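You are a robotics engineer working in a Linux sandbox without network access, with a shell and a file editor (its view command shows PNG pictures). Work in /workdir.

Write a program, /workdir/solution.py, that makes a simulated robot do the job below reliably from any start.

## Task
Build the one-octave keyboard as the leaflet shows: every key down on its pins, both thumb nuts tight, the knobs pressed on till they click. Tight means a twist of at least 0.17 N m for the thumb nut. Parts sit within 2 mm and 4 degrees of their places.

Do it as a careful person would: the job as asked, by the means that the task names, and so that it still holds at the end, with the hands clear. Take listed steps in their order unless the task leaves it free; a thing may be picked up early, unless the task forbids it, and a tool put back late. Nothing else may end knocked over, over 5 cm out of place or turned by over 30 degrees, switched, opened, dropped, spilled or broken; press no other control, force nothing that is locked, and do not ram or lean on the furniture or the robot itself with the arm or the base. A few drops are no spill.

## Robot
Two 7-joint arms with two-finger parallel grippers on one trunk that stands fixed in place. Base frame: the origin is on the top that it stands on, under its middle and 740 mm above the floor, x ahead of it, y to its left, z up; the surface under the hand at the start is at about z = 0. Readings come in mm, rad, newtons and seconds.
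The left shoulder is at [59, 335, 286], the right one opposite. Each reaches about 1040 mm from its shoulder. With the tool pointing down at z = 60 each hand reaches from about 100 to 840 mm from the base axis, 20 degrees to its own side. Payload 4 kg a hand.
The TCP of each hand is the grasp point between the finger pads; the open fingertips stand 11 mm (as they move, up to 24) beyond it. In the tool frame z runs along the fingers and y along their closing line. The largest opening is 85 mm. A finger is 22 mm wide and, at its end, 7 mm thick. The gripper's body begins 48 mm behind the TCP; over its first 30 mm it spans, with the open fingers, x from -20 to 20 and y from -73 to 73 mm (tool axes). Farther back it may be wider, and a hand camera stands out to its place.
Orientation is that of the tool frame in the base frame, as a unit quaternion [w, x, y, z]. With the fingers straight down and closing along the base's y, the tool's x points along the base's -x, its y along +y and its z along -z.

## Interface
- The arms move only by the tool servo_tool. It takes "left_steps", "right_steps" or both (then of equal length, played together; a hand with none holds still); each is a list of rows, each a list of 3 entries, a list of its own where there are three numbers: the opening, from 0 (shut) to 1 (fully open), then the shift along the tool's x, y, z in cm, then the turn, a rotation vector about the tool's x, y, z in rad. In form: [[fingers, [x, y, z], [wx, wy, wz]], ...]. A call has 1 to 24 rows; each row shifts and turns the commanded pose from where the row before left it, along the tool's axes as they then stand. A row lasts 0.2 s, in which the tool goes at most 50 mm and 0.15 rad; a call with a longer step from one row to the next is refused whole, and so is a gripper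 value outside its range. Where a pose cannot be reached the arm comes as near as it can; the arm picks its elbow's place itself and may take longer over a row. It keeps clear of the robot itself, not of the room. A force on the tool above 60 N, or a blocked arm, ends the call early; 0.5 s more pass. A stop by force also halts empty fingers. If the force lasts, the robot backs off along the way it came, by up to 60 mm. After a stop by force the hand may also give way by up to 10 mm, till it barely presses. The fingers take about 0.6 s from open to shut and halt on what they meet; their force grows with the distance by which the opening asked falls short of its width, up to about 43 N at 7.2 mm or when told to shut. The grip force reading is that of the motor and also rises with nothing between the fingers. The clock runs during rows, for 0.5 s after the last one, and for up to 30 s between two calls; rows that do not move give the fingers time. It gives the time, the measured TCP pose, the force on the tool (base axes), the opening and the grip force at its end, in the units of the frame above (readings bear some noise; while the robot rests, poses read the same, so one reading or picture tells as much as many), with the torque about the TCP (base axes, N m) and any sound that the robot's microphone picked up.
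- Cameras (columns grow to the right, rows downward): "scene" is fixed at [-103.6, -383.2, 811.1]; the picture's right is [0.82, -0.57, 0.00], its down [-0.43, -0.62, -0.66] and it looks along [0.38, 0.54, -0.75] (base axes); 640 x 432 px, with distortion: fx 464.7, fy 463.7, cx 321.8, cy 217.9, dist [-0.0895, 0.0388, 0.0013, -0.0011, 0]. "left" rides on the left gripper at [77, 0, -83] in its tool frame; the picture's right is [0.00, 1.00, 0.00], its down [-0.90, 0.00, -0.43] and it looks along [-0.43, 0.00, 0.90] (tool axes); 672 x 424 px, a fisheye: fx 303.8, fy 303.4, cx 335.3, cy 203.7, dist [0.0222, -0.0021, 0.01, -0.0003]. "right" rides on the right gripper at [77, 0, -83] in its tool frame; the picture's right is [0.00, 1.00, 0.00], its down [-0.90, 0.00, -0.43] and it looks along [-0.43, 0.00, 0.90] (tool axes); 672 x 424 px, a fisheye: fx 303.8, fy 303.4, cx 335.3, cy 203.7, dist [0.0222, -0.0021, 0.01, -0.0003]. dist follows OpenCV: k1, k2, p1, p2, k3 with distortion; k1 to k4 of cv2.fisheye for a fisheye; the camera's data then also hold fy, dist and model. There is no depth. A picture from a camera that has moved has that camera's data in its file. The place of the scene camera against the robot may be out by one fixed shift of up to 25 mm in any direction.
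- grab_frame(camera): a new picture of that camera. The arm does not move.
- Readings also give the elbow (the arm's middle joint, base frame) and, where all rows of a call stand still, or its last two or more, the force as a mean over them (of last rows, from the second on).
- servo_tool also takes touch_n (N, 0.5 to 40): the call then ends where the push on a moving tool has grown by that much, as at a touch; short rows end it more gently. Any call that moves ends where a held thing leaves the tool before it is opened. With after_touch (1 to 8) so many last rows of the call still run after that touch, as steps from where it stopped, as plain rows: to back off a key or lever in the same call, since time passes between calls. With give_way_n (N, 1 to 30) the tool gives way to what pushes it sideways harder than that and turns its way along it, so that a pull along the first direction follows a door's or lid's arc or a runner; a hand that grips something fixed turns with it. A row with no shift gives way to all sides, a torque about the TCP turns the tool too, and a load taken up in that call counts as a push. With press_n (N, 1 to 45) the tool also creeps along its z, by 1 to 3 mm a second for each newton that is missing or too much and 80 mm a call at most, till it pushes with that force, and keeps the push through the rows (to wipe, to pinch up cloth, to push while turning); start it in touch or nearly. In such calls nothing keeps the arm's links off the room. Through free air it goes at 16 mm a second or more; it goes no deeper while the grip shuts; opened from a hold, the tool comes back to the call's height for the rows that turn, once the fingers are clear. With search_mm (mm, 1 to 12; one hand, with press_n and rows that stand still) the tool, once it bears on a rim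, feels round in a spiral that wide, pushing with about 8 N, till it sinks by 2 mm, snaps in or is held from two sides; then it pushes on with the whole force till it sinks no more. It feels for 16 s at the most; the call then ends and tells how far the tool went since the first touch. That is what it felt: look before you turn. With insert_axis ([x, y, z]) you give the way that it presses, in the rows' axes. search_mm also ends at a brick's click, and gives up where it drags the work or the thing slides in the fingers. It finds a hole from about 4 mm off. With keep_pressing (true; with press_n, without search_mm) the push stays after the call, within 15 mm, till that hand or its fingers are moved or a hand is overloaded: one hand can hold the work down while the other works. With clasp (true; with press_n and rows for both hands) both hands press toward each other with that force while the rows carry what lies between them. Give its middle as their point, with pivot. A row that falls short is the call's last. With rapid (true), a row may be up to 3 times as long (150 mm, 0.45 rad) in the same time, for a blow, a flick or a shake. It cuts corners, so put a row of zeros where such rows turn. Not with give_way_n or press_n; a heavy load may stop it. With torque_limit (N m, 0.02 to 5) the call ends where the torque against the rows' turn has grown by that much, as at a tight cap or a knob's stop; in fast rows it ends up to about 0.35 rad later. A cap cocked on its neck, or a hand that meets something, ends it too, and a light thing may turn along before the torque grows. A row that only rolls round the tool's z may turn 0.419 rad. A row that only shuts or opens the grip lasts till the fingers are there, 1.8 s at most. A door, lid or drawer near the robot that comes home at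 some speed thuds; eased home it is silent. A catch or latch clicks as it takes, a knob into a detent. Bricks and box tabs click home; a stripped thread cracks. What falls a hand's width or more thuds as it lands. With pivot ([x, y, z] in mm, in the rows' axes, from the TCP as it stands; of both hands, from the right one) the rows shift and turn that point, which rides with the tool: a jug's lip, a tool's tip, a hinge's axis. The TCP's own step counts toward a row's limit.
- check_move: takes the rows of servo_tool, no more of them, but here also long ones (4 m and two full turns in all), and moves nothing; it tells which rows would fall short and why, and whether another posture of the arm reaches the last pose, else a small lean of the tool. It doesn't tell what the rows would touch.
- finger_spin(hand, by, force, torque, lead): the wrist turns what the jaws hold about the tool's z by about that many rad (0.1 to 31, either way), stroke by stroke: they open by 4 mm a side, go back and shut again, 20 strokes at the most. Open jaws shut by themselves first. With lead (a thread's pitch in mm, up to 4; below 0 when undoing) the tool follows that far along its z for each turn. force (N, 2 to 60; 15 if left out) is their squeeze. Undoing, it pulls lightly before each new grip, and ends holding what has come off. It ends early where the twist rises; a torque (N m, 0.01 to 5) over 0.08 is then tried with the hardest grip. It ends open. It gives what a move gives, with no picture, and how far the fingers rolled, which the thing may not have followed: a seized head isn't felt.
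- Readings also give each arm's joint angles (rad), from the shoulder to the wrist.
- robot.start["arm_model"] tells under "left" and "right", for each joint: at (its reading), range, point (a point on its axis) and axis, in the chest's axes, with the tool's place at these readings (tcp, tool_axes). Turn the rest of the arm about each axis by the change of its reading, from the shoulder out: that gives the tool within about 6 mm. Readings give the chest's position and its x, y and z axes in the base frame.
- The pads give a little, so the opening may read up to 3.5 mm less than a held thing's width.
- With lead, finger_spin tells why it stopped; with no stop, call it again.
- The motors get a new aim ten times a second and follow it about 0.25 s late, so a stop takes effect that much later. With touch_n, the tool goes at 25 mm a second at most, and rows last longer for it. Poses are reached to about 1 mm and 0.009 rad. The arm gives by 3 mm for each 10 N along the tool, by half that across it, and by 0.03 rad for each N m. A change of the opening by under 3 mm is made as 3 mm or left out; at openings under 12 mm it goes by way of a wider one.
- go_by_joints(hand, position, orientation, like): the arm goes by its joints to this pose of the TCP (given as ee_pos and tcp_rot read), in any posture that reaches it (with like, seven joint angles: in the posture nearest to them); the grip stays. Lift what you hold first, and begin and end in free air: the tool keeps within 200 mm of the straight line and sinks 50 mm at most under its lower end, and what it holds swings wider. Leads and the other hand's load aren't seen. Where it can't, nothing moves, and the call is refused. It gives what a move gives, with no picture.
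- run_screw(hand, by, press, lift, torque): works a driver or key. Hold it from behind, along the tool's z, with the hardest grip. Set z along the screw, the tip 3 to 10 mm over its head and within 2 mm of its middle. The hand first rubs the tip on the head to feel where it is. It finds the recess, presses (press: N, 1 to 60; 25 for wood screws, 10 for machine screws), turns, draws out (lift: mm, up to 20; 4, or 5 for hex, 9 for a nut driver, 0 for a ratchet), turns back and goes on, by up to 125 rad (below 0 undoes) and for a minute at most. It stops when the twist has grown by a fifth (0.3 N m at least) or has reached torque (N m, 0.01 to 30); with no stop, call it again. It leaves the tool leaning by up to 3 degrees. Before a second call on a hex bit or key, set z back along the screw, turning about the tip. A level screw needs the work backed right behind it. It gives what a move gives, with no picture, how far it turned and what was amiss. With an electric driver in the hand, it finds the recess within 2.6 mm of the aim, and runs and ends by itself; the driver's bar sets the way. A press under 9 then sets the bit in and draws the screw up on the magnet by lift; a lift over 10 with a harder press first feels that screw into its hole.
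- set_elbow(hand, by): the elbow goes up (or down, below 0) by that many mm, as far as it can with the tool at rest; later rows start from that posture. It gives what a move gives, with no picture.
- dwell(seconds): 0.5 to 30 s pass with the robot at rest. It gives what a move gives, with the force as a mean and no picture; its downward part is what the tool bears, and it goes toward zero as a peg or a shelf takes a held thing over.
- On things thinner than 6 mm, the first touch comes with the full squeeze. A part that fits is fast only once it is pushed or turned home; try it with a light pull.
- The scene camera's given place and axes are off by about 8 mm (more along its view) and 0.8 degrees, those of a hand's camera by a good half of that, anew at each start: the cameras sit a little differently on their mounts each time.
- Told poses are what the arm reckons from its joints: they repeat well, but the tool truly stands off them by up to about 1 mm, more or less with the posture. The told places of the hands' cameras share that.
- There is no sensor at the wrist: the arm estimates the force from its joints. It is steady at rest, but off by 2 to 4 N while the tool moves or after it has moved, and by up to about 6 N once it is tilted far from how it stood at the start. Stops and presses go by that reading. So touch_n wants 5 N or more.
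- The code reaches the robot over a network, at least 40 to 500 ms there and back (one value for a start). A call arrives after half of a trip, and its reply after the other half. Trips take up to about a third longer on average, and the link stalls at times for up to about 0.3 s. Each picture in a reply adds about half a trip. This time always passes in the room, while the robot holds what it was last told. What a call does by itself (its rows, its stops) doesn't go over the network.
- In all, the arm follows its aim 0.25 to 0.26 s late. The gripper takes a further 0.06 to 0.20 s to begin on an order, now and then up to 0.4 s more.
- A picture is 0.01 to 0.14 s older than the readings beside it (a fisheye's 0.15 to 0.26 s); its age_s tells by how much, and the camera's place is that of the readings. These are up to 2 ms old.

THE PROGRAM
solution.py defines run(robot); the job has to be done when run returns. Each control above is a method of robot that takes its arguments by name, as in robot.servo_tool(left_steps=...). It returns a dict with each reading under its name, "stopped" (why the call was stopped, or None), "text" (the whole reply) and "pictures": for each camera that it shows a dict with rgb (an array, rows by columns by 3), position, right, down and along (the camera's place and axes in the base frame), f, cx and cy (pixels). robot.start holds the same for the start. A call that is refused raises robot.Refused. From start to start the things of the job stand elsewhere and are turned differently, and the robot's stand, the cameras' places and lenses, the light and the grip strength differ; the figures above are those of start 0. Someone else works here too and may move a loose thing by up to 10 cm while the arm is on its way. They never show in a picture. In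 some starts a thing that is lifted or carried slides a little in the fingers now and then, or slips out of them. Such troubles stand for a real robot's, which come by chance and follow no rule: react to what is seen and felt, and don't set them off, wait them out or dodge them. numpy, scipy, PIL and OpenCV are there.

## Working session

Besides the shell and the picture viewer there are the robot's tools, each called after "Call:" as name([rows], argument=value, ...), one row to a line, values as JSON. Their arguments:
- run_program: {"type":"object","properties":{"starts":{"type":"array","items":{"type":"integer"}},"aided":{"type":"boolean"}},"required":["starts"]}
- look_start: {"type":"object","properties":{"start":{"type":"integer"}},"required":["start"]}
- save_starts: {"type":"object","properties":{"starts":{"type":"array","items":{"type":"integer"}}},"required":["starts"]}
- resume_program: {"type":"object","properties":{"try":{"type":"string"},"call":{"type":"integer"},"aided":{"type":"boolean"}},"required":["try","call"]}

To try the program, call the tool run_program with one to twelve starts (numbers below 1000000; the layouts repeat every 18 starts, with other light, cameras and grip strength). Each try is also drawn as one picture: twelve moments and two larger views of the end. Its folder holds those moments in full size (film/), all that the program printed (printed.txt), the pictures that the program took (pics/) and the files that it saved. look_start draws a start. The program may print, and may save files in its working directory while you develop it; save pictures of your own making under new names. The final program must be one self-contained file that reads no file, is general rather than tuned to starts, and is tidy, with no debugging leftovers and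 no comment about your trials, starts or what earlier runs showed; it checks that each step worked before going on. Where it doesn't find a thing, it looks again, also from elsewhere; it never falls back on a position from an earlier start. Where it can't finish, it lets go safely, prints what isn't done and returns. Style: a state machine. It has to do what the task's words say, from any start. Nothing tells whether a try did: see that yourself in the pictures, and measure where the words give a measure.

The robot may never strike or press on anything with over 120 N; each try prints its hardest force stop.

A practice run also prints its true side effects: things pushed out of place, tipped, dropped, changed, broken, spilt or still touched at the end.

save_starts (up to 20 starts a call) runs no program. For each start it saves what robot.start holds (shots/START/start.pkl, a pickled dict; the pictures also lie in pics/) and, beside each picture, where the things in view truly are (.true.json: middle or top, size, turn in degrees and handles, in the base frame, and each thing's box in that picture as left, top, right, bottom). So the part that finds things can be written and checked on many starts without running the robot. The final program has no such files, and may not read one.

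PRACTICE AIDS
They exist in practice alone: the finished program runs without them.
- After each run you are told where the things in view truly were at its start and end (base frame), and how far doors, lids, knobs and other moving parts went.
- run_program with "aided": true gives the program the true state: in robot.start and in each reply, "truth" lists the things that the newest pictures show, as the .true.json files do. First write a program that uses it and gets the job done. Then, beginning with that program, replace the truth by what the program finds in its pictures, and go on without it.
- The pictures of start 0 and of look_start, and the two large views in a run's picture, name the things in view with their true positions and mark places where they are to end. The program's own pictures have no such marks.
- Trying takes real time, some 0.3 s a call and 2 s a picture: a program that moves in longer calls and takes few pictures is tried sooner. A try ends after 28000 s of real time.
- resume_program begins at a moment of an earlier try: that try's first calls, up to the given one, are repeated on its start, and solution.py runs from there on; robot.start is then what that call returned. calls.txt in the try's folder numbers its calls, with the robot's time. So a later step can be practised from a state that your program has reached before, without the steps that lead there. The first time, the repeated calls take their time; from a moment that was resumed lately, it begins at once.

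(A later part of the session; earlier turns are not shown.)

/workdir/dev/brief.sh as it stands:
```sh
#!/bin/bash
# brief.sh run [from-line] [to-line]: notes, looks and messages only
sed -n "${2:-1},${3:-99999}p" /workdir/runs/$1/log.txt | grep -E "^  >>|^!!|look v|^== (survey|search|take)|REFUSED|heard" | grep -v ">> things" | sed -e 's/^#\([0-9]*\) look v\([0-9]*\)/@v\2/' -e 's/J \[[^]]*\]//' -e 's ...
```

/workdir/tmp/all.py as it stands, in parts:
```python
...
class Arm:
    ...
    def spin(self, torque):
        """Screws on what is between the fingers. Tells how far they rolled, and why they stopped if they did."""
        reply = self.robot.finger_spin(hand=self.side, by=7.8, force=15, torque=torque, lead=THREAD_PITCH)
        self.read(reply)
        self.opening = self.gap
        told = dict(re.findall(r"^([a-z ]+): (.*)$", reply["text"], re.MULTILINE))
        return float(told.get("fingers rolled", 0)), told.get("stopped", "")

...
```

Call:
run_program(starts=[2,15,0,20,29,5,9,12,13], aided=true)

```text
start 2: the program ran to its end; ended at 1864 s after 1019 calls; force stops 0; side effects: none; picture: runs/018_start2/film.png
truly, at the start (base frame, mm): keyboard case middle [212.0, -410.0, 30.0], turned 94.0 degrees; white piano key middle [378.0, -482.0, 8.0], turned -164.0 degrees; white piano key middle [311.0, -250.0, 8.0], turned -74.0 degrees; white piano key middle [144.0, -161.0, 8.0], turned 120.0 degrees; white piano key middle [332.0, -718.0, 8.0], turned -113.0 degrees; white piano key middle [303.0, -592.0, 8.0], turned -89.0 degrees; white piano key middle [304.0, -189.0, 8.0], turned -91.0 degrees; white piano key middle [143.0, -683.0, 8.0], turned 175.0 degrees; white piano key middle [375.0, -60.0, 8.0], turned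 -5.0 degrees; black piano key middle [374.0, -347.0, 14.0], turned -69.0 degrees; black piano key middle [448.0, -234.0, 14.0], turned -80.0 degrees; black piano key middle [439.0, -151.0, 14.0], turned -86.0 degrees; black piano key middle [501.0, -43.0, 14.0], turned -170.0 degrees; black piano key middle [451.0, -117.0, 14.0], turned -93.0 degrees; top panel middle [482.0, -406.0, 16.0], turned -92.0 degrees; thumb nut middle [610.0, -719.0, 7.0], turned 116.0 degrees
truly, at the end (base frame, mm): keyboard case middle [335.0, -330.0, 30.0], turned 92.0 degrees; white piano key middle [356.0, -412.0, 25.0], turned 92.0 degrees; white piano key middle [352.0, -294.0, 25.0], turned 92.0 degrees; white piano key middle [355.0, -365.0, 25.0], turned 92.0 degrees; white piano key middle [353.0, -342.0, 25.0], turned 92.0 degrees; white piano key middle [355.0, -389.0, 25.0], turned 92.0 degrees; white piano key middle [353.0, -318.0, 25.0], turned 92.0 degrees; white piano key middle [351.0, -271.0, 25.0], turned 92.0 degrees; white piano key middle [350.0, -247.0, 25.0], turned 92.0 degrees; black piano key middle [329.0, -307.0, 31.0], turned 92.0 degrees; black piano key middle [330.0, -331.0, 31.0], turned 92.0 degrees; black piano key middle [331.0, -377.0, 31.0], turned 91.0 degrees; black piano key middle [328.0, -284.0, 31.0], turned 92.0 degrees; black piano key middle [332.0, -401.0, 31.0], turned 91.0 degrees; top panel middle [280.0, -332.0, 41.0], turned 91.0 degrees; thumb nut middle [268.0, -236.0, 54.0], turned 86.0 degrees
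white key G: set down, to be gripped anew
white key A: it slipped from the fingers
black key C#: does not go on its pins
black key C#: set down, to be gripped anew
black key C#: the fingers did not get it
black key F#: something is in the way of the fingers
black key F#: it slipped from the fingers
black key G#: set down, to be gripped anew
panel: it slipped from the fingers
right thumb nut: set down, to be gripped anew
level knob: it slipped from the fingers

start 15: the program ran to its end; ended at 1385 s after 656 calls; force stops 0; side effects: none; picture: runs/018_start15/film.png
truly, at the start (base frame, mm): keyboard case middle [343.0, -12.0, 30.0], turned -89.0 degrees; white piano key middle [640.0, -283.0, 8.0], turned 62.0 degrees; white piano key middle [282.0, 134.0, 8.0], turned -91.0 degrees; white piano key middle [235.0, 281.0, 8.0], turned -89.0 degrees; white piano key middle [346.0, -341.0, 8.0], turned -105.0 degrees; white piano key middle [91.0, -159.0, 8.0], turned -45.0 degrees; white piano key middle [311.0, 233.0, 8.0], turned -97.0 degrees; white piano key middle [328.0, -272.0, 8.0], turned -90.0 degrees; white piano key middle [325.0, 178.0, 8.0], turned -91.0 degrees; black piano key middle [479.0, 151.0, 14.0], turned -8.0 degrees; black piano key middle [550.0, 290.0, 14.0], turned 12.0 degrees; black piano key middle [456.0, 236.0, 14.0], turned -63.0 degrees; black piano key middle [457.0, 336.0, 14.0], turned -69.0 degrees; black piano key middle [370.0, 337.0, 14.0], turned -8.0 degrees; top panel middle [480.0, -20.0, 16.0], turned -90.0 degrees; thumb nut middle [435.0, -252.0, 7.0], turned 124.0 degrees
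truly, at the end (base frame, mm): keyboard case middle [343.0, -13.0, 30.0], turned -89.0 degrees; white piano key middle [325.0, -1.0, 25.0], turned -89.0 degrees; white piano key middle [325.0, 46.0, 25.0], turned -89.0 degrees; white piano key middle [327.0, -72.0, 25.0], turned -89.0 degrees; white piano key middle [324.0, 69.0, 25.0], turned -89.0 degrees; white piano key middle [326.0, -48.0, 25.0], turned -89.0 degrees; white piano key middle [325.0, -25.0, 25.0], turned -89.0 degrees; white piano key middle [325.0, 22.0, 25.0], turned -89.0 degrees; white piano key middle [327.0, -95.0, 25.0], turned -89.0 degrees; black piano key middle [350.0, -60.0, 31.0], turned -89.0 degrees; black piano key middle [349.0, -36.0, 31.0], turned -89.0 degrees; black piano key middle [348.0, 58.0, 31.0], turned -89.0 degrees; black piano key middle [349.0, -13.0, 31.0], turned -89.0 degrees; black piano key middle [347.0, 34.0, 31.0], turned -88.0 degrees; top panel middle [397.0, -11.0, 41.0], turned -89.0 degrees; thumb nut middle [405.0, 84.0, 54.0], turned 98.0 degrees
white key C: set down, to be gripped anew

start 0: the program ran to its end; ended at 2013 s after 1102 calls; force stops 0; side effects: none; picture: runs/018_start0/film.png
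truly, at the start (base frame, mm): keyboard case middle [330.0, 80.0, 30.0], turned -90.0 degrees; white piano key middle [313.0, -132.0, 8.0], turned -95.0 degrees; white piano key middle [148.0, 150.0, 8.0], turned 83.0 degrees; white piano key middle [252.0, 407.0, 8.0], turned -103.0 degrees; white piano key middle [340.0, -255.0, 8.0], turned -88.0 degrees; white piano key middle [191.0, -133.0, 8.0], turned 8.0 degrees; white piano key middle [268.0, 335.0, 8.0], turned -95.0 degrees; white piano key middle [337.0, -195.0, 8.0], turned -87.0 degrees; white piano key middle [197.0, 259.0, 8.0], turned -117.0 degrees; black piano key middle [539.0, 406.0, 14.0], turned 96.0 degrees; black piano key middle [347.0, 256.0, 14.0], turned -118.0 degrees; black piano key middle [473.0, 219.0, 14.0], turned -109.0 degrees; black piano key middle [451.0, 325.0, 14.0], turned -102.0 degrees; black piano key middle [397.0, 460.0, 14.0], turned -166.0 degrees; top panel middle [468.0, 55.0, 16.0], turned -94.0 degrees; thumb nut middle [436.0, -260.0, 7.0], turned 3.0 degrees
truly, at the end (base frame, mm): keyboard case middle [331.0, 80.0, 30.0], turned -90.0 degrees; white piano key middle [313.0, 162.0, 25.0], turned -90.0 degrees; white piano key middle [312.0, 45.0, 25.0], turned -90.0 degrees; white piano key middle [313.0, 21.0, 25.0], turned -90.0 degrees; white piano key middle [313.0, 92.0, 25.0], turned -90.0 degrees; white piano key middle [313.0, 139.0, 25.0], turned -90.0 degrees; white piano key middle [313.0, 69.0, 25.0], turned -90.0 degrees; white piano key middle [313.0, 115.0, 25.0], turned -90.0 degrees; white piano key middle [313.0, -2.0, 25.0], turned -90.0 degrees; black piano key middle [336.0, 80.0, 31.0], turned -90.0 degrees; black piano key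 middle [336.0, 33.0, 31.0], turned -90.0 degrees; black piano key middle [335.0, 150.0, 31.0], turned -90.0 degrees; black piano key middle [336.0, 127.0, 31.0], turned -90.0 degrees; black piano key middle [336.0, 57.0, 31.0], turned -90.0 degrees; top panel middle [386.0, 80.0, 41.0], turned -90.0 degrees; thumb nut middle [395.0, -16.0, 54.0], turned 29.0 degrees
white key F: set down, to be gripped anew
white key G: it slipped from the fingers
white key G: set down, to be gripped anew
white key G: no longer where it was
white key G: set down, to be gripped anew
white key G: set down, to be gripped anew
black key D#: it slipped from the fingers
black key F#: it slipped from the fingers
black key A#: not to be seen
black key A#: it slipped from the fingers
black key A#: no longer where it was
black key A#: something is in the way of the fingers
black key A#: not as it was seen before
black key A#: something is in the way of the fingers
black key A#: drawn into the open
black key A#: something is in the way of the fingers
black key A#: set down, to be gripped anew
black key A#: set down, to be gripped anew
left thumb nut: it slipped from the fingers
tone knob: not as it was seen before
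tone knob: it slipped from the fingers

start 20: the program ran to its end; ended at 1577 s after 1001 calls; force stops 0; side effects: none; picture: runs/018_start20/film.png
truly, at the start (base frame, mm): keyboard case middle [212.0, -410.0, 30.0], turned 94.0 degrees; white piano key middle [378.0, -482.0, 8.0], turned -164.0 degrees; white piano key middle [311.0, -250.0, 8.0], turned -74.0 degrees; white piano key middle [144.0, -161.0, 8.0], turned 120.0 degrees; white piano key middle [332.0, -718.0, 8.0], turned -113.0 degrees; white piano key middle [303.0, -592.0, 8.0], turned -89.0 degrees; white piano key middle [304.0, -189.0, 8.0], turned -91.0 degrees; white piano key middle [143.0, -683.0, 8.0], turned 175.0 degrees; white piano key middle [375.0, -60.0, 8.0], turned -5.0 degrees; black piano key middle [374.0, -347.0, 14.0], turned -69.0 degrees; black piano key middle [448.0, -234.0, 14.0], turned -80.0 degrees; black piano key middle [439.0, -151.0, 14.0], turned -86.0 degrees; black piano key middle [501.0, -43.0, 14.0], turned -170.0 degrees; black piano key middle [451.0, -117.0, 14.0], turned -93.0 degrees; top panel middle [482.0, -406.0, 16.0], turned -92.0 degrees; thumb nut middle [610.0, -719.0, 7.0], turned 116.0 degrees
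truly, at the end (base frame, mm): keyboard case middle [335.0, -435.0, 30.0], turned 96.0 degrees; white piano key middle [362.0, -515.0, 25.0], turned 96.0 degrees; white piano key middle [350.0, -398.0, 25.0], turned 96.0 degrees; white piano key middle [357.0, -468.0, 25.0], turned 96.0 degrees; white piano key middle [354.0, -445.0, 25.0], turned 96.0 degrees; white piano key middle [359.0, -492.0, 25.0], turned 96.0 degrees; white piano key middle [351.0, -422.0, 25.0], turned 96.0 degrees; white piano key middle [347.0, -375.0, 25.0], turned 96.0 degrees; white piano key middle [345.0, -352.0, 25.0], turned 96.0 degrees; black piano key middle [327.0, -412.0, 31.0], turned 96.0 degrees; black piano key middle [330.0, -436.0, 31.0], turned 96.0 degrees; black piano key middle [335.0, -482.0, 31.0], turned 96.0 degrees; black piano key middle [325.0, -389.0, 31.0], turned 96.0 degrees; black piano key middle [338.0, -506.0, 31.0], turned 96.0 degrees; top panel middle [449.0, -414.0, 13.0], turned -84.0 degrees; thumb nut middle [610.0, -719.0, 7.0], turned 116.0 degrees
white key D: it slipped from the fingers
white key G: set down, to be gripped anew
white key A: it slipped from the fingers
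black key C#: it slipped from the fingers
black key F#: it slipped from the fingers
black key F#: set down, to be gripped anew
black key F#: set down, to be gripped anew
black key F#: set down, to be gripped anew
black key G#: it slipped from the fingers
black key G#: set down, to be gripped anew
black key G#: set down, to be gripped anew
black key A#: it slipped from the fingers
black key A#: it slipped from the fingers
panel: it slipped from the fingers
panel: the fingers did not get it
panel: it slipped from the fingers
panel: something is in the way of the fingers
panel: something is in the way of the fingers
panel: something is in the way of the fingers
panel: something is in the way of the fingers
panel: something is in the way of the fingers
panel: something is in the way of the fingers
panel: something is in the way of the fingers
panel: something is in the way of the fingers
panel: something is in the way of the fingers
panel: something is in the way of the fingers
panel: something is in the way of the fingers
panel: something is in the way of the fingers
panel: the fingers did not get it
panel: something is in the way of the fingers
Not done: panel, left thumb nut, right thumb nut, pitch knob, tone knob, level knob

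start 29: the program ran to its end; ended at 8664 s after 1588 calls; force stops 0; side effects: none; picture: runs/018_start29/film.png
truly, at the start (base frame, mm): keyboard case middle [254.0, -57.0, 30.0], turned -1.0 degrees; white piano key middle [326.0, -221.0, 8.0], turned -96.0 degrees; white piano key middle [307.0, 130.0, 8.0], turned -89.0 degrees; white piano key middle [198.0, 244.0, 8.0], turned 88.0 degrees; white piano key middle [312.0, -342.0, 8.0], turned -99.0 degrees; white piano key middle [308.0, -176.0, 8.0], turned -90.0 degrees; white piano key middle [384.0, 289.0, 8.0], turned 93.0 degrees; white piano key middle [356.0, -281.0, 8.0], turned -96.0 degrees; white piano key middle [309.0, 187.0, 8.0], turned -90.0 degrees; black piano key middle [469.0, 175.0, 14.0], turned -94.0 degrees; black piano key middle [183.0, 112.0, 14.0], turned 42.0 degrees; black piano key middle [341.0, 237.0, 14.0], turned -72.0 degrees; black piano key middle [588.0, 228.0, 14.0], turned 43.0 degrees; black piano key middle [416.0, 82.0, 14.0], turned -17.0 degrees; top panel middle [480.0, -20.0, 16.0], turned -90.0 degrees; thumb nut middle [285.0, 67.0, 7.0], turned 45.0 degrees
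truly, at the end (base frame, mm): keyboard case middle [254.0, -57.0, 30.0], turned -1.0 degrees; white piano key middle [172.0, -74.0, 25.0], turned -1.0 degrees; white piano key middle [289.0, -76.0, 25.0], turned -1.0 degrees; white piano key middle [313.0, -77.0, 25.0], turned -1.0 degrees; white piano key middle [242.0, -74.0, 25.0], turned -1.0 degrees; white piano key middle [266.0, -75.0, 25.0], turned -1.0 degrees; white piano key middle [195.0, -74.0, 25.0], turned -1.0 degrees; white piano key middle [219.0, -74.0, 25.0], turned -1.0 degrees; white piano key middle [336.0, -77.0, 25.0], turned -1.0 degrees; black piano key middle [278.0, -52.0, 31.0], turned -1.0 degrees; black piano key middle [254.0, -52.0, 31.0], turned -1.0 degrees; black piano key middle [207.0, -50.0, 31.0], turned -1.0 degrees; black piano key middle [301.0, -52.0, 31.0], turned -1.0 degrees; black piano key middle [184.0, -50.0, 31.0], turned -1.0 degrees; top panel middle [255.0, -3.0, 41.0], turned -1.0 degrees; thumb nut middle [160.0, 9.0, 55.0], turned 13.0 degrees
white key D: it slipped from the fingers
white key F: it slipped from the fingers
white key F: set down, to be gripped anew
white key F: set down, to be gripped anew
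white key A: it slipped from the fingers
white key A: set down, to be gripped anew
white key A: not as it was seen before
white key A: set down, to be gripped anew
white key A: set down, to be gripped anew
white key C': it slipped from the fingers
white key C': set down, to be gripped anew
black key F#: it slipped from the fingers
left thumb nut: it slipped from the fingers
left thumb nut: set down, to be gripped anew
left thumb nut: set down, to be gripped anew
left thumb nut: does not sit right
left thumb nut: does not sit right
left thumb nut: does not sit right
left thumb nut: does not sit right
left thumb nut: does not sit right
left thumb nut: does not sit right
left thumb nut: does not sit right
left thumb nut: does not sit right
left thumb nut: does not sit right
left thumb nut: does not sit right
left thumb nut: does not sit right
left thumb nut: does not sit right
left thumb nut: does not sit right
left thumb nut: does not sit right
Not done: left thumb nut, right thumb nut, pitch knob, tone knob, level knob

start 5: the program ran to its end; ended at 1843 s after 1034 calls; force stops 0; side effects: none; picture: runs/018_start5/film.png
truly, at the start (base frame, mm): keyboard case middle [342.0, -24.0, 30.0], turned -86.0 degrees; white piano key middle [325.0, -224.0, 8.0], turned -89.0 degrees; white piano key middle [312.0, 141.0, 8.0], turned -89.0 degrees; white piano key middle [234.0, 295.0, 8.0], turned 108.0 degrees; white piano key middle [224.0, -348.0, 8.0], turned -100.0 degrees; white piano key middle [327.0, -179.0, 8.0], turned -89.0 degrees; white piano key middle [150.0, 72.0, 8.0], turned -160.0 degrees; white piano key middle [196.0, -289.0, 8.0], turned -85.0 degrees; white piano key middle [285.0, 206.0, 8.0], turned -92.0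 degrees; black piano key middle [459.0, 123.0, 14.0], turned -93.0 degrees; black piano key middle [432.0, 200.0, 14.0], turned -87.0 degrees; black piano key middle [477.0, 238.0, 14.0], turned 88.0 degrees; black piano key middle [626.0, 289.0, 14.0], turned 131.0 degrees; black piano key middle [399.0, 315.0, 14.0], turned -112.0 degrees; top panel middle [487.0, -22.0, 16.0], turned -90.0 degrees; thumb nut middle [428.0, -181.0, 7.0], turned -42.0 degrees
truly, at the end (base frame, mm): keyboard case middle [343.0, -25.0, 30.0], turned -86.0 degrees; white piano key middle [320.0, 56.0, 25.0], turned -86.0 degrees; white piano key middle [322.0, 33.0, 25.0], turned -86.0 degrees; white piano key middle [329.0, -85.0, 25.0], turned -86.0 degrees; white piano key middle [324.0, -14.0, 25.0], turned -86.0 degrees; white piano key middle [328.0, -61.0, 25.0], turned -86.0 degrees; white piano key middle [326.0, -38.0, 25.0], turned -86.0 degrees; white piano key middle [323.0, 9.0, 25.0], turned -86.0 degrees; white piano key middle [331.0, -108.0, 25.0], turned -86.0 degrees; black piano key middle [348.0, -24.0, 31.0], turned -86.0 degrees; black piano key middle [343.0, 46.0, 31.0], turned -86.0 degrees; black piano key middle [345.0, 22.0, 31.0], turned -86.0 degrees; top panel middle [398.0, -21.0, 41.0], turned -86.0 degrees; thumb nut middle [400.0, 76.0, 54.0], turned -56.0 degrees; orange knob middle [410.0, -66.0, 57.0], turned -119.0 degrees; orange knob middle [404.0, 26.0, 57.0], turned 164.0 degrees
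white key D: it slipped from the fingers
white key F: set down, to be gripped anew
white key A: set down, to be gripped anew
black key C#: it slipped from the fingers
black key C#: set down, to be gripped anew
black key F#: it slipped from the fingers
black key F#: set down, to be gripped anew
black key G#: it slipped from the fingers
right thumb nut: it slipped from the fingers
right thumb nut: something is in the way of the fingers
right thumb nut: something is in the way of the fingers
right thumb nut: drawn into the open
right thumb nut: something is in the way of the fingers
right thumb nut: something is in the way of the fingers
right thumb nut: set down, to be gripped anew
pitch knob: it slipped from the fingers
tone knob: it slipped from the fingers
level knob: it slipped from the fingers
level knob: set down, to be gripped anew
level knob: set down, to be gripped anew

start 9: the program ran to its end; ended at 2109 s after 1217 calls; force stops 0; side effects: none; picture: runs/018_start9/film.png
truly, at the start (base frame, mm): keyboard case middle [275.0, -19.0, 30.0], turned -10.0 degrees; white piano key middle [207.0, -237.0, 8.0], turned -88.0 degrees; white piano key middle [266.0, 130.0, 8.0], turned -102.0 degrees; white piano key middle [486.0, 268.0, 8.0], turned -170.0 degrees; white piano key middle [302.0, -345.0, 8.0], turned -99.0 degrees; white piano key middle [266.0, -180.0, 8.0], turned -90.0 degrees; white piano key middle [420.0, 386.0, 8.0], turned 75.0 degrees; white piano key middle [282.0, -289.0, 8.0], turned -89.0 degrees; white piano key middle [309.0, 187.0, 8.0], turned -90.0 degrees; black piano key middle [435.0, 144.0, 14.0], turned -90.0 degrees; black piano key middle [448.0, 179.0, 14.0], turned -90.0 degrees;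 black piano key middle [422.0, 249.0, 14.0], turned -163.0 degrees; black piano key middle [154.0, 155.0, 14.0], turned 136.0 degrees; black piano key middle [283.0, 246.0, 14.0], turned -121.0 degrees; top panel middle [459.0, -60.0, 16.0], turned -92.0 degrees; thumb nut middle [531.0, -308.0, 7.0], turned 89.0 degrees
truly, at the end (base frame, mm): keyboard case middle [275.0, -19.0, 30.0], turned -10.0 degrees; white piano key middle [191.0, -23.0, 25.0], turned -10.0 degrees; white piano key middle [283.0, -39.0, 25.0], turned -10.0 degrees; white piano key middle [260.0, -35.0, 25.0], turned -10.0 degrees; white piano key middle [214.0, -26.0, 25.0], turned -10.0 degrees; white piano key middle [238.0, -31.0, 25.0], turned -10.0 degrees; black piano key middle [230.0, -6.0, 31.0], turned -10.0 degrees; black piano key middle [276.0, -14.0, 31.0], turned -10.0 degrees; black piano key middle [206.0, -1.0, 31.0], turned -10.0 degrees; top panel middle [284.0, 36.0, 41.0], turned -10.0 degrees; thumb nut middle [381.0, 27.0, 54.0], turned -58.0 degrees; thumb nut middle [192.0, 61.0, 54.0], turned -150.0 degrees; orange knob middle [326.0, 168.0, 10.0], turned 126.0 degrees; orange knob middle [431.0, -342.0, 9.0], turned 36.0 degrees; orange knob middle [379.0, -272.0, 9.0], turned -83.0 degrees; yellow patch plug middle [262.0, 627.0, 6.0], turned 42.0 degrees
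white key G: it slipped from the fingers
white key G: set down, to be gripped anew
white key G: set down, to be gripped anew
white key A: set down, to be gripped anew
black key D#: it slipped from the fingers
black key G#: it slipped from the fingers
panel: it slipped from the fingers
left thumb nut: it slipped from the fingers
left thumb nut: set down, to be gripped anew
right thumb nut: it slipped from the fingers
right thumb nut: set down, to be gripped anew
pitch knob: it slipped from the fingers
pitch knob: set down, to be gripped anew
pitch knob: set down, to be gripped anew
pitch knob: set down, to be gripped anew
pitch knob: set down, to be gripped anew
pitch knob: set down, to be gripped anew
pitch knob: set down, to be gripped anew
pitch knob: set down, to be gripped anew
pitch knob: set down, to be gripped anew
pitch knob: set down, to be gripped anew
pitch knob: set down, to be gripped anew
pitch knob: set down, to be gripped anew
pitch knob: set down, to be gripped anew
pitch knob: set down, to be gripped anew
pitch knob: set down, to be gripped anew
pitch knob: set down, to be gripped anew
pitch knob: set down, to be gripped anew
Not done: pitch knob, tone knob, level knob

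start 12: the program ran to its end; ended at 2195 s after 1118 calls; force stops 0; side effects: none; picture: runs/018_start12/film.png
truly, at the start (base frame, mm): keyboard case middle [280.0, 30.0, 30.0], turned -90.0 degrees; white piano key middle [196.0, -188.0, 8.0], turned -89.0 degrees; white piano key middle [306.0, 174.0, 8.0], turned -88.0 degrees; white piano key middle [200.0, 359.0, 8.0], turned -72.0 degrees; white piano key middle [332.0, -275.0, 8.0], turned -85.0 degrees; white piano key middle [228.0, -129.0, 8.0], turned -83.0 degrees; white piano key middle [255.0, 285.0, 8.0], turned -92.0 degrees; white piano key middle [254.0, -228.0, 8.0], turned -89.0 degrees; white piano key middle [269.0, 216.0, 8.0], turned -87.0 degrees; black piano key middle [131.0, 188.0, 14.0], turned -2.0 degrees; black piano key middle [430.0, 196.0, 14.0], turned -97.0 degrees; black piano key middle [436.0, 359.0, 14.0], turned -51.0 degrees; black piano key middle [505.0, 285.0, 14.0], turned -111.0 degrees; black piano key middle [341.0, 376.0, 14.0], turned 39.0 degrees; top panel middle [438.0, 51.0, 16.0], turned -92.0 degrees; thumb nut middle [350.0, -207.0, 7.0], turned 4.0 degrees
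truly, at the end (base frame, mm): keyboard case middle [280.0, 29.0, 30.0], turned -90.0 degrees; white piano key middle [263.0, 41.0, 25.0], turned -90.0 degrees; white piano key middle [263.0, 18.0, 25.0], turned -90.0 degrees; white piano key middle [263.0, -29.0, 25.0], turned -90.0 degrees; white piano key middle [263.0, 112.0, 25.0], turned -90.0 degrees; white piano key middle [263.0, 88.0, 25.0], turned -90.0 degrees; white piano key middle [263.0, -6.0, 25.0], turned -90.0 degrees; white piano key middle [262.0, 65.0, 25.0], turned -90.0 degrees; white piano key middle [263.0, -53.0, 25.0], turned -90.0 degrees; black piano key middle [285.0, 6.0, 31.0], turned -90.0 degrees; black piano key middle [286.0, -17.0, 31.0], turned -90.0 degrees; black piano key middle [286.0, 100.0, 31.0], turned -90.0 degrees; black piano key middle [286.0, 30.0, 31.0], turned -90.0 degrees; black piano key middle [286.0, 77.0, 31.0], turned -90.0 degrees; top panel middle [335.0, 29.0, 41.0], turned -90.0 degrees; thumb nut middle [344.0, 125.0, 54.0], turned 26.0 degrees
white key C: the fingers did not get it
white key A: it slipped from the fingers
white key A: set down, to be gripped anew
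white key A: set down, to be gripped anew
black key C#: it slipped from the fingers
black key D#: it slipped from the fingers
black key D#: set down, to be gripped anew
black key F#: it slipped from the fingers
black key F#: set down, to be gripped anew
black key G#: it slipped from the fingers
black key A#: something is in the way of the fingers
black key A#: something is in the way of the fingers
black key A#: drawn into the open
black key A#: something is in the way of the fingers
black key A#: something is in the way of the fingers
black key A#: drawn into the open
black key A#: something is in the way of the fingers
black key A#: something is in the way of the fingers
black key A#: drawn into the open
black key A#: something is in the way of the fingers
black key A#: something is in the way of the fingers
black key A#: drawn into the open
right thumb nut: it slipped from the fingers
level knob: it slipped from the fingers

start 13: the program ran to its end; ended at 2182 s after 1077 calls; force stops 0; side effects: none; picture: runs/018_start13/film.png
truly, at the start (base frame, mm): keyboard case middle [309.0, -19.0, 30.0], turned 96.0 degrees; white piano key middle [456.0, -240.0, 8.0], turned 174.0 degrees; white piano key middle [321.0, 132.0, 8.0], turned -85.0 degrees; white piano key middle [349.0, 299.0, 8.0], turned 84.0 degrees; white piano key middle [329.0, -353.0, 8.0], turned -92.0 degrees; white piano key middle [301.0, -173.0, 8.0], turned -94.0 degrees; white piano key middle [320.0, 249.0, 8.0], turned -90.0 degrees; white piano key middle [286.0, -279.0, 8.0], turned -89.0 degrees; white piano key middle [84.0, 109.0, 8.0], turned 131.0 degrees; black piano key middle [422.0, 369.0, 14.0], turned 67.0 degrees; black piano key middle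 [567.0, 267.0, 14.0], turned -35.0 degrees; black piano key middle [381.0, 188.0, 14.0], turned -115.0 degrees; black piano key middle [459.0, 246.0, 14.0], turned -72.0 degrees; black piano key middle [506.0, 361.0, 14.0], turned -162.0 degrees; top panel middle [480.0, -20.0, 16.0], turned -90.0 degrees; thumb nut middle [303.0, -230.0, 7.0], turned 144.0 degrees
truly, at the end (base frame, mm): keyboard case middle [308.0, -19.0, 30.0], turned 96.0 degrees; white piano key middle [335.0, -99.0, 25.0], turned 96.0 degrees; white piano key middle [324.0, -6.0, 25.0], turned 96.0 degrees; white piano key middle [329.0, -52.0, 25.0], turned 96.0 degrees; white piano key middle [327.0, -29.0, 25.0], turned 96.0 degrees; white piano key middle [323.0, 18.0, 25.0], turned 96.0 degrees; white piano key middle [333.0, -75.0, 25.0], turned 96.0 degrees; white piano key middle [319.0, 42.0, 25.0], turned 96.0 degrees; white piano key middle [317.0, 64.0, 25.0], turned 96.0 degrees; black piano key middle [300.0, 3.0, 31.0], turned 96.0 degrees; black piano key middle [303.0, -19.0, 31.0], turned 96.0 degrees; black piano key middle [310.0, -90.0, 31.0], turned 96.0 degrees; black piano key middle [308.0, -67.0, 31.0], turned 96.0 degrees; black piano key middle [298.0, 27.0, 31.0], turned 96.0 degrees; top panel middle [254.0, -26.0, 41.0], turned 97.0 degrees; thumb nut middle [234.0, 70.0, 54.0], turned 135.0 degrees
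white key D: it slipped from the fingers
white key F: it slipped from the fingers
white key B: not as it was seen before
black key D#: it slipped from the fingers
black key F#: it slipped from the fingers
black key F#: something is in the way of the fingers
black key F#: something is in the way of the fingers
black key F#: drawn into the open
black key F#: the fingers did not get it
black key F#: set down, to be gripped anew
black key G#: it slipped from the fingers
black key G#: something is in the way of the fingers
black key G#: set down, to be gripped anew
black key G#: set down, to be gripped anew
black key A#: set down, to be gripped anew
right thumb nut: it slipped from the fingers
right thumb nut: set down, to be gripped anew
pitch knob: it slipped from the fingers
pitch knob: something is in the way of the fingers
pitch knob: something is in the way of the fingers
pitch knob: something is in the way of the fingers
pitch knob: something is in the way of the fingers
pitch knob: something is in the way of the fingers
pitch knob: something is in the way of the fingers
pitch knob: something is in the way of the fingers
pitch knob: something is in the way of the fingers
pitch knob: something is in the way of the fingers
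pitch knob: something is in the way of the fingers
pitch knob: something is in the way of the fingers
pitch knob: something is in the way of the fingers
pitch knob: something is in the way of the fingers
pitch knob: something is in the way of the fingers
pitch knob: something is in the way of the fingers
pitch knob: something is in the way of the fingers
Not done: pitch knob, tone knob, level knob
```

```bash
cd /workdir; grep -c HOOK runs/018_*/log.txt; grep -n "^!!" runs/018_start2/log.txt; grep -A400 -m1 "== tighten" runs/018_start29/log.txt | grep -v "^==" | sed -e "s/{'by': 7.8, 'force': 15, 'torque': 0.25, 'lead': 1.0}//" -e 's/the twist at the wrist rose to the torque asked for/TORQUE/' -e "s/fingers rolled/roll/" | cut -c1-210 | head -32
```

```text
runs/018_start0/log.txt:6
runs/018_start12/log.txt:7
runs/018_start13/log.txt:7
runs/018_start15/log.txt:0
runs/018_start2/log.txt:0
runs/018_start20/log.txt:6
runs/018_start29/log.txt:5
runs/018_start5/log.txt:8
runs/018_start9/log.txt:7
262:!! white key G: set down, to be gripped anew
320:!! white key A: it slipped from the fingers
519:!! black key C#: does not go on its pins
528:!! black key C#: set down, to be gripped anew
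550:!! black key C#: the fingers did not get it
694:!! black key F#: something is in the way of the fingers
713:!! black key F#: it slipped from the fingers
790:!! black key G#: set down, to be gripped anew
939:!! panel: it slipped from the fingers
1120:!! right thumb nut: set down, to be gripped anew
1280:!! level knob: it slipped from the fingers
#807 l finger_spin  t=1461.5 [159.1, 7.6, 75.0] F [0.8, -0.9, -2.6] gap 34.4/0 J [ 0.5  1.  -1.3  2.1  1.1  1.1  2.8] ['roll: 7.802', 'strokes: 3']
#808 l 2 rows {'touch_n': 9} t=1462.8 [159.2, 7.9, 76.8] F [1.9, -1.5, 0.7] gap 34.4/0 J [ 0.5  0.9 -1.3  2.2  1.1  1.1  2.8] 
#809 l 2 rows {'touch_n': 9} t=1464.0 [159.1, 7.9, 76.9] F [1.6, -1.4, -0.8] gap 34.4/0 J [ 0.5  0.9 -1.3  2.2  1.1  1.1  2.8] 
#810 l 2 rows {'touch_n': 9} t=1465.3 [157.9, 7.8, 76.9] F [1.8, -0.3, -0.7] gap 34.4/0 J [ 0.5  0.9 -1.3  2.2  1.1  1.1  2.8] 
#811 l finger_spin  t=1507.5 [159.1, 8.3, 78.6] F [1.6, -2.0, -1.9] gap 34.4/0 J [ 0.6  0.7 -1.   2.2  0.8  0.7  1.4] ['roll: 7.802', 'strokes: 4']
#812 l 2 rows {'touch_n': 9} t=1508.7 [159.1, 8.3, 77.5] F [5.1, -2.3, -1.3] gap 34.4/0 J [ 0.6  0.7 -0.9  2.2  0.9  0.7  1.4] 
#813 l 2 rows {'touch_n': 9} t=1510.0 [158.9, 7.5, 77.4] F [0.9, -0.6, -3.0] gap 34.4/0 J [ 0.6  0.7 -0.9  2.2  0.9  0.7  1.4] 
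#814 l 2 rows {'touch_n': 9} t=1511.3 [158.0, 7.4, 76.4] F [2.6, -0.3, -2.3] gap 34.4/0 J [ 0.6  0.7 -0.9  2.2  0.9  0.7  1.4] 
#815 l finger_spin  t=1545.0 [159.5, 7.5, 76.8] F [3.8, -3.2, -2.9] gap 34.4/0 J [ 0.5  0.9 -1.3  2.2  1.1  1.   2.7] ['roll: 7.802', 'strokes: 4']
#816 l 2 rows {'touch_n': 9} t=1546.3 [158.2, 7.6, 76.9] F [4.0, -2.2, -1.4] gap 34.4/0 J [ 0.5  0.9 -1.3  2.2  1.1  1.   2.7] 
#817 l 2 rows {'touch_n': 9} t=1547.6 [158.2, 8.7, 76.8] F [2.1, -2.8, -2.1] gap 34.4/0 J [ 0.5  0.9 -1.3  2.2  1.1  1.   2.7] 
#818 l 2 rows {'touch_n': 9} t=1548.9 [159.4, 7.5, 78.0] F [1.4, -1.3, -1.8] gap 34.4/0 J [ 0.5  0.9 -1.3  2.2  1.1  1.   2.7] 
#819 l finger_spin  t=1590.7 [158.0, 8.3, 77.9] F [5.4, -0.5, -0.4] gap 34.4/0 J [ 0.6  0.6 -0.9  2.2  0.8  0.7  1.4] ['roll: 7.802', 'strokes: 4']
#820 l 2 rows {'touch_n': 9} t=1592.0 [158.0, 8.2, 77.8] F [2.9, -1.5, -0.1] gap 34.4/0 J [ 0.6  0.7 -0.9  2.2  0.8  0.7  1.4] 
#821 l 2 rows {'touch_n': 9} t=1593.3 [158.9, 7.0, 76.7] F [2.3, -2.5, -3.2] gap 34.4/0 J [ 0.6  0.7 -0.9  2.2  0.8  0.7  1.4] 
#822 l 2 rows {'touch_n': 9} t=1594.6 [158.8, 8.0, 77.0] F [4.4, -1.9, -0.8] gap 34.4/0 J [ 0.6  0.7 -0.9  2.2  0.8  0.7  1.4] 
#823 l finger_spin  t=1628.3 [158.5, 7.2, 77.0] F [2.2, -2.2, -1.9] gap 34.4/0 J [ 0.5  0.9 -1.2  2.2  1.1  1.   2.6] ['roll: 7.802', 'strokes: 4']
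#824 l 2 rows {'touch_n': 9} t=1629.6 [158.4, 7.1, 76.9] F [2.9, -1.0, -1.0] gap 34.4/0 J [ 0.5  0.9 -1.2  2.2  1.1  1.   2.6] 
#825 l 2 rows {'touch_n': 9} t=1630.9 [158.8, 8.0, 77.0] F [3.0, -1.8, -2.5] gap 34.4/0 J [ 0.5  0.9 -1.2  2.2  1.1  1.   2.6] 
#826 l 2 rows {'touch_n': 9} t=1632.2 [158.9, 8.1, 77.0] F [0.9, -0.6, -1.3] gap 34.4/0 J [ 0.5  0.9 -1.2  2.2  1.1  1.   2.6] 
#827 l finger_spin  t=1674.7 [159.2, 7.9, 76.7] F [3.3, -1.6, -3.6] gap 34.4/0 J [ 0.7  0.6 -0.9  2.2  0.8  0.7  1.3] ['roll: 7.802', 'strokes: 4']
#828 l 2 rows {'touch_n': 9} t=1676.0 [158.4, 8.0, 76.7] F [3.8, -1.9, -2.8] gap 34.4/0 J [ 0.6  0.6 -0.9  2.2  0.8  0.7  1.3] 
#829 l finger_spin  t=1709.1 [158.7, 8.4, 76.6] F [1.8, -2.9, -1.5] gap 34.4/0 J [ 0.5  0.9 -1.2  2.2  1.1  0.9  2.5] ['roll: 7.802', 'strokes: 4']
#830 l 2 rows {'touch_n': 9} t=1710.4 [158.6, 8.4, 76.6] F [2.3, -2.7, -1.8] gap 34.4/0 J [ 0.5  0.9 -1.2  2.2  1.1  0.9  2.5] 
#831 l 2 rows {'touch_n': 9} t=1711.7 [158.3, 7.4, 77.4] F [3.5, -2.5, -2.9] gap 34.4/0 J [ 0.5  0.9 -1.2  2.2  1.1  1.   2.5] 
#832 l 2 rows {'touch_n': 9} t=1712.9 [158.1, 7.7, 77.4] F [2.0, -1.7, -1.9] gap 34.4/0 J [ 0.5  0.9 -1.2  2.2  1.1  0.9  2.5] 
#833 l finger_spin  t=1755.4 [158.4, 8.7, 78.0] F [3.2, -2.8, -1.4] gap 34.4/0 J [ 0.7  0.6 -0.8  2.2  0.8  0.7  1.2] ['roll: 7.802', 'strokes: 4']
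#834 l 2 rows {'touch_n': 9} t=1756.7 [158.2, 7.8, 76.7] F [4.5, -3.1, -0.4] gap 34.4/0 J [ 0.7  0.6 -0.8  2.2  0.8  0.7  1.2] 
#835 l 2 rows {'touch_n': 9} t=1758.0 [159.3, 7.7, 76.9] F [3.2, -2.3, -2.0] gap 34.4/0 J [ 0.7  0.6 -0.8  2.2  0.8  0.7  1.2] 
#836 l 2 rows {'touch_n': 9} t=1759.3 [158.3, 7.5, 77.7] F [3.1, -2.7, -3.1] gap 34.4/0 J [ 0.7  0.6 -0.8  2.2  0.8  0.7  1.2] 
#837 l finger_spin  t=1792.8 [159.2, 7.1, 77.4] F [2.1, -1.6, -2.2] gap 34.4/0 J [ 0.5  0.8 -1.2  2.2  1.1  0.9  2.4] ['roll: 7.802', 'strokes: 4']
#838 l 2 rows {'touch_n': 9} t=1794.1 [159.3, 7.1, 77.5] F [2.2, -1.6, -2.2] gap 34.4/0 J [ 0.5  0.8 -1.2  2.2  1.1  0.9  2.4] 
```

```bash
cd /workdir && for r in runs/018_*; do echo $r $(grep "^==" $r/log.txt | tail -1); done; n=$(grep -n "left thumb nut: it slipped" runs/018_start29/log.txt | cut -d: -f1); W=220 dev/brief.sh 018_start29 $((n-2)) $((n+190)) | head -40; grep -c finger_spin runs/018_start29/log.txt;  grep finger_spin runs/018_start29/log.txt | grep -c stopped
```

```text
runs/018_start0 == finish (19 done) real 3625 cpu 225
runs/018_start12 == finish (19 done) real 4069 cpu 233
runs/018_start13 == finish (16 done) real 3916 cpu 224
runs/018_start15 == finish (19 done) real 2565 cpu 121
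runs/018_start2 == finish (19 done) real 3572 cpu 195
runs/018_start20 == finish (13 done) real 2369 cpu 231
runs/018_start29 == finish (14 done) real 16244 cpu 269
runs/018_start5 == finish (19 done) real 3388 cpu 186
runs/018_start9 == finish (16 done) real 3847 cpu 230
!! left thumb nut: it slipped from the fingers
== search (14 done)
@v091 @v092 @v093  >> case [ 0.52 -0.62 -0.82 -0.06 -1.25 -5.73] 0.75 2990
 >> searched <thumb nut [152.14 11.09 73.72] yaw 2.0 up [-0.34 0.18 -0.92] m0.73> 2 True
 >> chosen left thumb nut left <thumb nut [152.14 11.09 73.72] yaw 2.0 up [-0.34 0.18 -0.92] m0.73> grip [-15. 8. 3.] lean [ 0. -0.78] open 38 rel 0 cost 12.68 -> [345.05 135.05 11.8 ] yaw 72.1 up [-0.89 0.46 0. ] lean [
@v094  >> held [-0.08 0.01 -0.22 -0.08 -0.21 -0. ] 0.47 0.18
!! left thumb nut: set down, to be gripped anew
 >> chosen left thumb nut left <thumb nut [345.05 135.05 11.8 ] yaw 72.1 up [-0.89 0.46 0. ] m1.00> grip [-13. 7. 27.] lean [-0. -0.79] open 38 rel 0 cost 6.73 -> [334. 136. 0.] yaw 117.1 up [0. 0. 1.] lean [0. 0.79]
@v095  >> seen <thumb nut [344.81 133.9 10.89] yaw 72.7 up [-0.89 0.46 0.01] m0.56> [ 0.51 -0.99 -0.99 -12.4 -4.37 1.65]
@v096  >> held [ 0.02 0.17 -0.2 -0.31 -0.14 -0. ] 0.82 0.56
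!! left thumb nut: set down, to be gripped anew
 >> chosen left thumb nut left <thumb nut [334. 136. 0.] yaw 117.1 up [0. 0. 1.] m1.00> grip [ 0. 0. 28.] lean [0. 0.] open 38 rel 0 cost 0.02
@v097  >> seen <thumb nut [336.46 134.46 -0.2 ] yaw 116.8 up [ 0. -0. 1.] m0.34> [-2.49 -1.48 -0.2 -0.02 -0.03 -5.35]
@v098  >> held [ 0.46 0.42 -3.12 -8.71 6.1 -0. ] 0.67 0.41
 >> case [0.1 0.28 0.02 0.21 0.14 3.93] 0.73 491
 >> inserted 10.36 [-0.51 0.42 0. -1.21 -2.47 3.11] [ 1.8 -0.9 -2.6]
@v099  >> held [ -0.19 -0.6 -1.66 -33.55 19.57 -0. ] 0.65 0.44
 >> case [ 0.35 -0.45 0.64 -0.11 0.06 -4.26] 0.73 496
 >> inserted -1.85 [ 1.05 -0.45 -0.04 0.73 6.83 0.78] [ 2.3 -2.4 -1.1]
@v100  >> case [-0.16 0.11 -0.64 0.02 -0.74 0.55] 0.77 668
!! left thumb nut: does not sit right
== search (14 done)
@v101 @v102 @v103  >> case [ 0.03 -0.21 -0.18 0.46 0.01 -1.7 ] 0.77 3074
 >> searched <thumb nut [159.29 8.21 62.82] yaw -174.2 up [ 0.01 0. -1. ] m0.62> 2 True
168
0
```

```bash
cd /workdir && seg(){ n=$(grep -n "$2" runs/$1/log.txt | head -1 | cut -d: -f1); W=${5:-235} dev/brief.sh $1 $((n-2)) $((n+$3)) | head -$4; }; seg 018_start9 "pitch knob: it slipped" 400 22; echo; seg 018_start13 "pitch knob: it slipped" 200 12; echo; seg 018_start20 "panel: it slipped" 300 30
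```

```text
!! pitch knob: it slipped from the fingers
== search (16 done)
@v100 @v101 @v102  >> case [ 0.2 0.42 0.49 -0.27 1.3 -4.22] 0.69 3158
 >> searched <knob [305.51 -21.06 58.77] yaw 82.0 up [ 0.04 0.66 -0.75] m0.64> 2 True
 >> chosen pitch knob left <knob [305.51 -21.06 58.77] yaw 82.0 up [ 0.04 0.66 -0.75] m0.64> grip [ 1. 17. -3.] lean [-0. 0.07] open 28 rel 0 cost 20.06 -> [376. 223.5 9.9] yaw -176.3 up [0.07 1. 0. ] lean [ 0. -0.79]
@v103  >> held [ 0.06 -0.01 0.31 0.69 0.01 -0. ] 0.88 0.56
!! pitch knob: set down, to be gripped anew
 >> chosen pitch knob left <knob [376. 223.5 9.9] yaw -176.3 up [0.07 1. 0. ] m1.00> grip [ 1. 17. 9.] lean [ 0. -0.] open 34 rel 0 cost 11.49 -> [343.99 157.99 9.9 ] yaw 138.7 up [0.07 1. 0. ] lean [-0. -0.]
@v104  >> seen <knob [376.01 224.66 9.51] yaw -175.0 up [0.06 1. 0. ] m0.40> [-0.04 -0.39 1.16 0.06 22.76 -1.51]
@v105  >> held [ 0.01 0.06 -0.65 0.45 0.01 -0. ] 0.45 0.26
!! pitch knob: set down, to be gripped anew
 >> chosen pitch knob left <knob [343.99 157.99 9.9 ] yaw 138.7 up [0.07 1. 0. ] m1.00> grip [ 1. 17. 9.] lean [-0. -0.] open 34 rel 0 cost 11.32 -> [331.99 159.99 9.9 ] yaw 138.7 up [0.07 1. 0. ] lean [-0. -0.]
@v106  >> seen <knob [345.67 157.82 10.3 ] yaw 137.5 up [ 0.07 1. -0. ] m0.35> [ -1.28 0.49 1.07 0.68 -23.43 1.21]
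@v107  >> held [ 0.01 0. -0.58 -0.07 0.04 -0. ] 0.52 0.31
!! pitch knob: set down, to be gripped anew
 >> chosen pitch knob left <knob [331.99 159.99 9.9 ] yaw 138.7 up [0.07 1. 0. ] m1.00> grip [ 1. 17. 9.] lean [-0. -0.] open 34 rel 0 cost 11.31 -> [321.99 161.99 9.9 ] yaw 138.7 up [0.07 1. 0. ] lean [-0. -0.]
@v108  >> seen <knob [333. 159.79 10.83] yaw 136.5 up [ 0.06 1. -0. ] m0.42> [ -0.8 0.98 0.57 -0.86 -37.99 -1.56]
@v109  >> held [-0.07 0.11 -0.44 0.8 -0.16 -0. ] 0.54 0.34
!! pitch knob: set down, to be gripped anew
 >> chosen pitch knob left <knob [321.99 161.99 9.9 ] yaw 138.7 up [0.07 1. 0. ] m1.00> grip [ 1. 17. 9.] lean [-0. -0.] open 34 rel 0 cost 11.30 -> [319.99 161.99 9.9 ] yaw 138.7 up [0.07 1. 0. ] lean [-0. -0.]
@v110  >> seen <knob [322.84 161.84 10.39] yaw 137.4 up [ 0.07 1. -0. ] m0.40> [ -0.67 0.54 0.49 -1.26 -24.35 0.37]
@v111  >> held [-0.01 0.24 -0.48 0.81 0.03 0. ] 0.55 0.31

!! pitch knob: it slipped from the fingers
== search (16 done)
@v120 @v121 @v122  >> case [0.35 0.07 0.43 0.64 0.98 3.8 ] 0.78 3934
 >> searched <knob [ 302.61 -127.19 31.43] yaw -5.3 up [-0.97 -0.08 0.21] m0.46> 1 True
 >> chosen pitch knob left <knob [ 302.61 -127.19 31.43] yaw -5.3 up [-0.97 -0.08 0.21] m0.46> grip [-12. -1. 27.] lean [-0. -0.57] open 28 rel 0 cost 18.02 -> [ 294. -242. 0.] yaw -139.6 up [0. 0. 1.] lean [-0. 0.79]
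!! pitch knob: something is in the way of the fingers
 >> chosen pitch knob left <knob [ 302.61 -127.19 31.43] yaw -5.3 up [-0.97 -0.08 0.21] m0.46> grip [-12. -1. 27.] lean [0. 0.57] open 28 rel 0 cost 29.55 -> [144. -72. 0.] yaw 130.4 up [0. 0. 1.] lean [ 0. -0.79]
!! pitch knob: something is in the way of the fingers
 >> chosen pitch knob left <knob [ 302.61 -127.19 31.43] yaw -5.3 up [-0.97 -0.08 0.21] m0.46> grip [-15. -1. 24.] lean [-0. -0.31] open 28 rel 0 cost 44.95 -> [208. 192. 0.] yaw 175.4 up [0. 0. 1.] lean [0. 1.05]
!! pitch knob: something is in the way of the fingers
 >> chosen pitch knob left <knob [ 302.61 -127.19 31.43] yaw -5.3 up [-0.97 -0.08 0.21] m0.46> grip [-12. -1. 27.] lean [-0. -0.57] open 28 rel 0 cost 60.02 -> [ 294. -242. 0.] yaw -139.6 up [0. 0. 1.] lean [-0. 0.79]
!! pitch knob: something is in the way of the fingers

!! panel: it slipped from the fingers
== search (13 done)
@v114 @v115 @v116  >> searched <panel [ 460.09 -412.11 23.57] yaw -82.8 up [-0.09 -0. 1. ] m0.78> 0 False
 >> chosen panel right <panel [ 460.09 -412.11 23.57] yaw -82.8 up [-0.09 -0. 1. ] m0.78> grip [-24. 0. 21.] lean [-0. 0.09] open 72 rel 0 cost 12.93
@v117  >> seen <panel [ 460.01 -412.1 23.78] yaw -82.9 up [-0.09 -0. 1. ] m0.82> [-0.04 -0.07 0.21 -0.2 -0.93 -2.13]
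!! panel: the fingers did not get it
== search (13 done)
@v118 @v119 @v120  >> case [-0.45 0.51 0.5 -0.28 -0.26 -0.39] 0.78 4482
 >> searched <panel [ 471.23 -410.77 17.24] yaw -86.4 up [0. 0. 1.] m0.76> 0 False
 >> chosen panel right <panel [ 471.23 -410.77 17.24] yaw -86.4 up [0. 0. 1.] m0.76> grip [-24. 0. 21.] lean [ 0. -0.] open 66 rel 0 cost 14.77
@v121  >> seen <panel [ 471.2 -410.94 17.72] yaw -86.5 up [0. 0. 1.] m0.79> [ 0.17 -0.04 0.48 -0.01 0.46 -1.46]
!! panel: it slipped from the fingers
== search (13 done)
@v122 @v123 @v124  >> searched <panel [ 462.29 -411.55 16.57] yaw -83.9 up [0.01 0.28 0.96] m0.69> 0 True
 >> chosen panel right <panel [ 462.29 -411.55 16.57] yaw -83.9 up [0.01 0.28 0.96] m0.69> grip [ 0. 0. 21.] lean [ 0.28 -0.01] open 66 rel 2 cost 60.39
!! panel: something is in the way of the fingers
 >> chosen panel right <panel [ 462.29 -411.55 16.57] yaw -83.9 up [0.01 0.28 0.96] m0.69> grip [ 0. 0. 21.] lean [-0.28 0.01] open 66 rel 2 cost 116.88
!! panel: something is in the way of the fingers
 >> chosen panel right <panel [ 462.29 -411.55 16.57] yaw -83.9 up [0.01 0.28 0.96] m0.69> grip [24. 0. 21.] lean [ 0.28 -0.01] open 66 rel 2 cost 173.76
!! panel: something is in the way of the fingers
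 >> chosen panel right <panel [ 462.29 -411.55 16.57] yaw -83.9 up [0.01 0.28 0.96] m0.69> grip [24. 0. 21.] lean [-0.28 0.01] open 66 rel 2 cost 230.28
!! panel: something is in the way of the fingers
 >> chosen panel right <panel [ 462.29 -411.55 16.57] yaw -83.9 up [0.01 0.28 0.96] m0.69> grip [ 3. 0. 23.] lean [ 0.28 -0.26] open 72 rel 3 cost 286.62
!! panel: something is in the way of the fingers
 >> chosen panel right <panel [ 462.29 -411.55 16.57] yaw -83.9 up [0.01 0.28 0.96] m0.69> grip [ 3. -0. 23.] lean [-0.28 0.26] open 72 rel 3 cost 341.34
!! panel: something is in the way of the fingers
 >> chosen panel right <panel [ 462.29 -411.55 16.57] yaw -83.9 up [0.01 0.28 0.96] m0.69> grip [26. 0. 23.] lean [ 0.28 -0.26] open 66 rel 3 cost 398.77
!! panel: something is in the way of the fingers
 >> chosen panel right <panel [ 462.29 -411.55 16.57] yaw -83.9 up [0.01 0.28 0.96] m0.69> grip [26. -0. 23.] lean [-0.28 0.26] open 66 rel 3 cost 453.82
!! panel: something is in the way of the fingers
```

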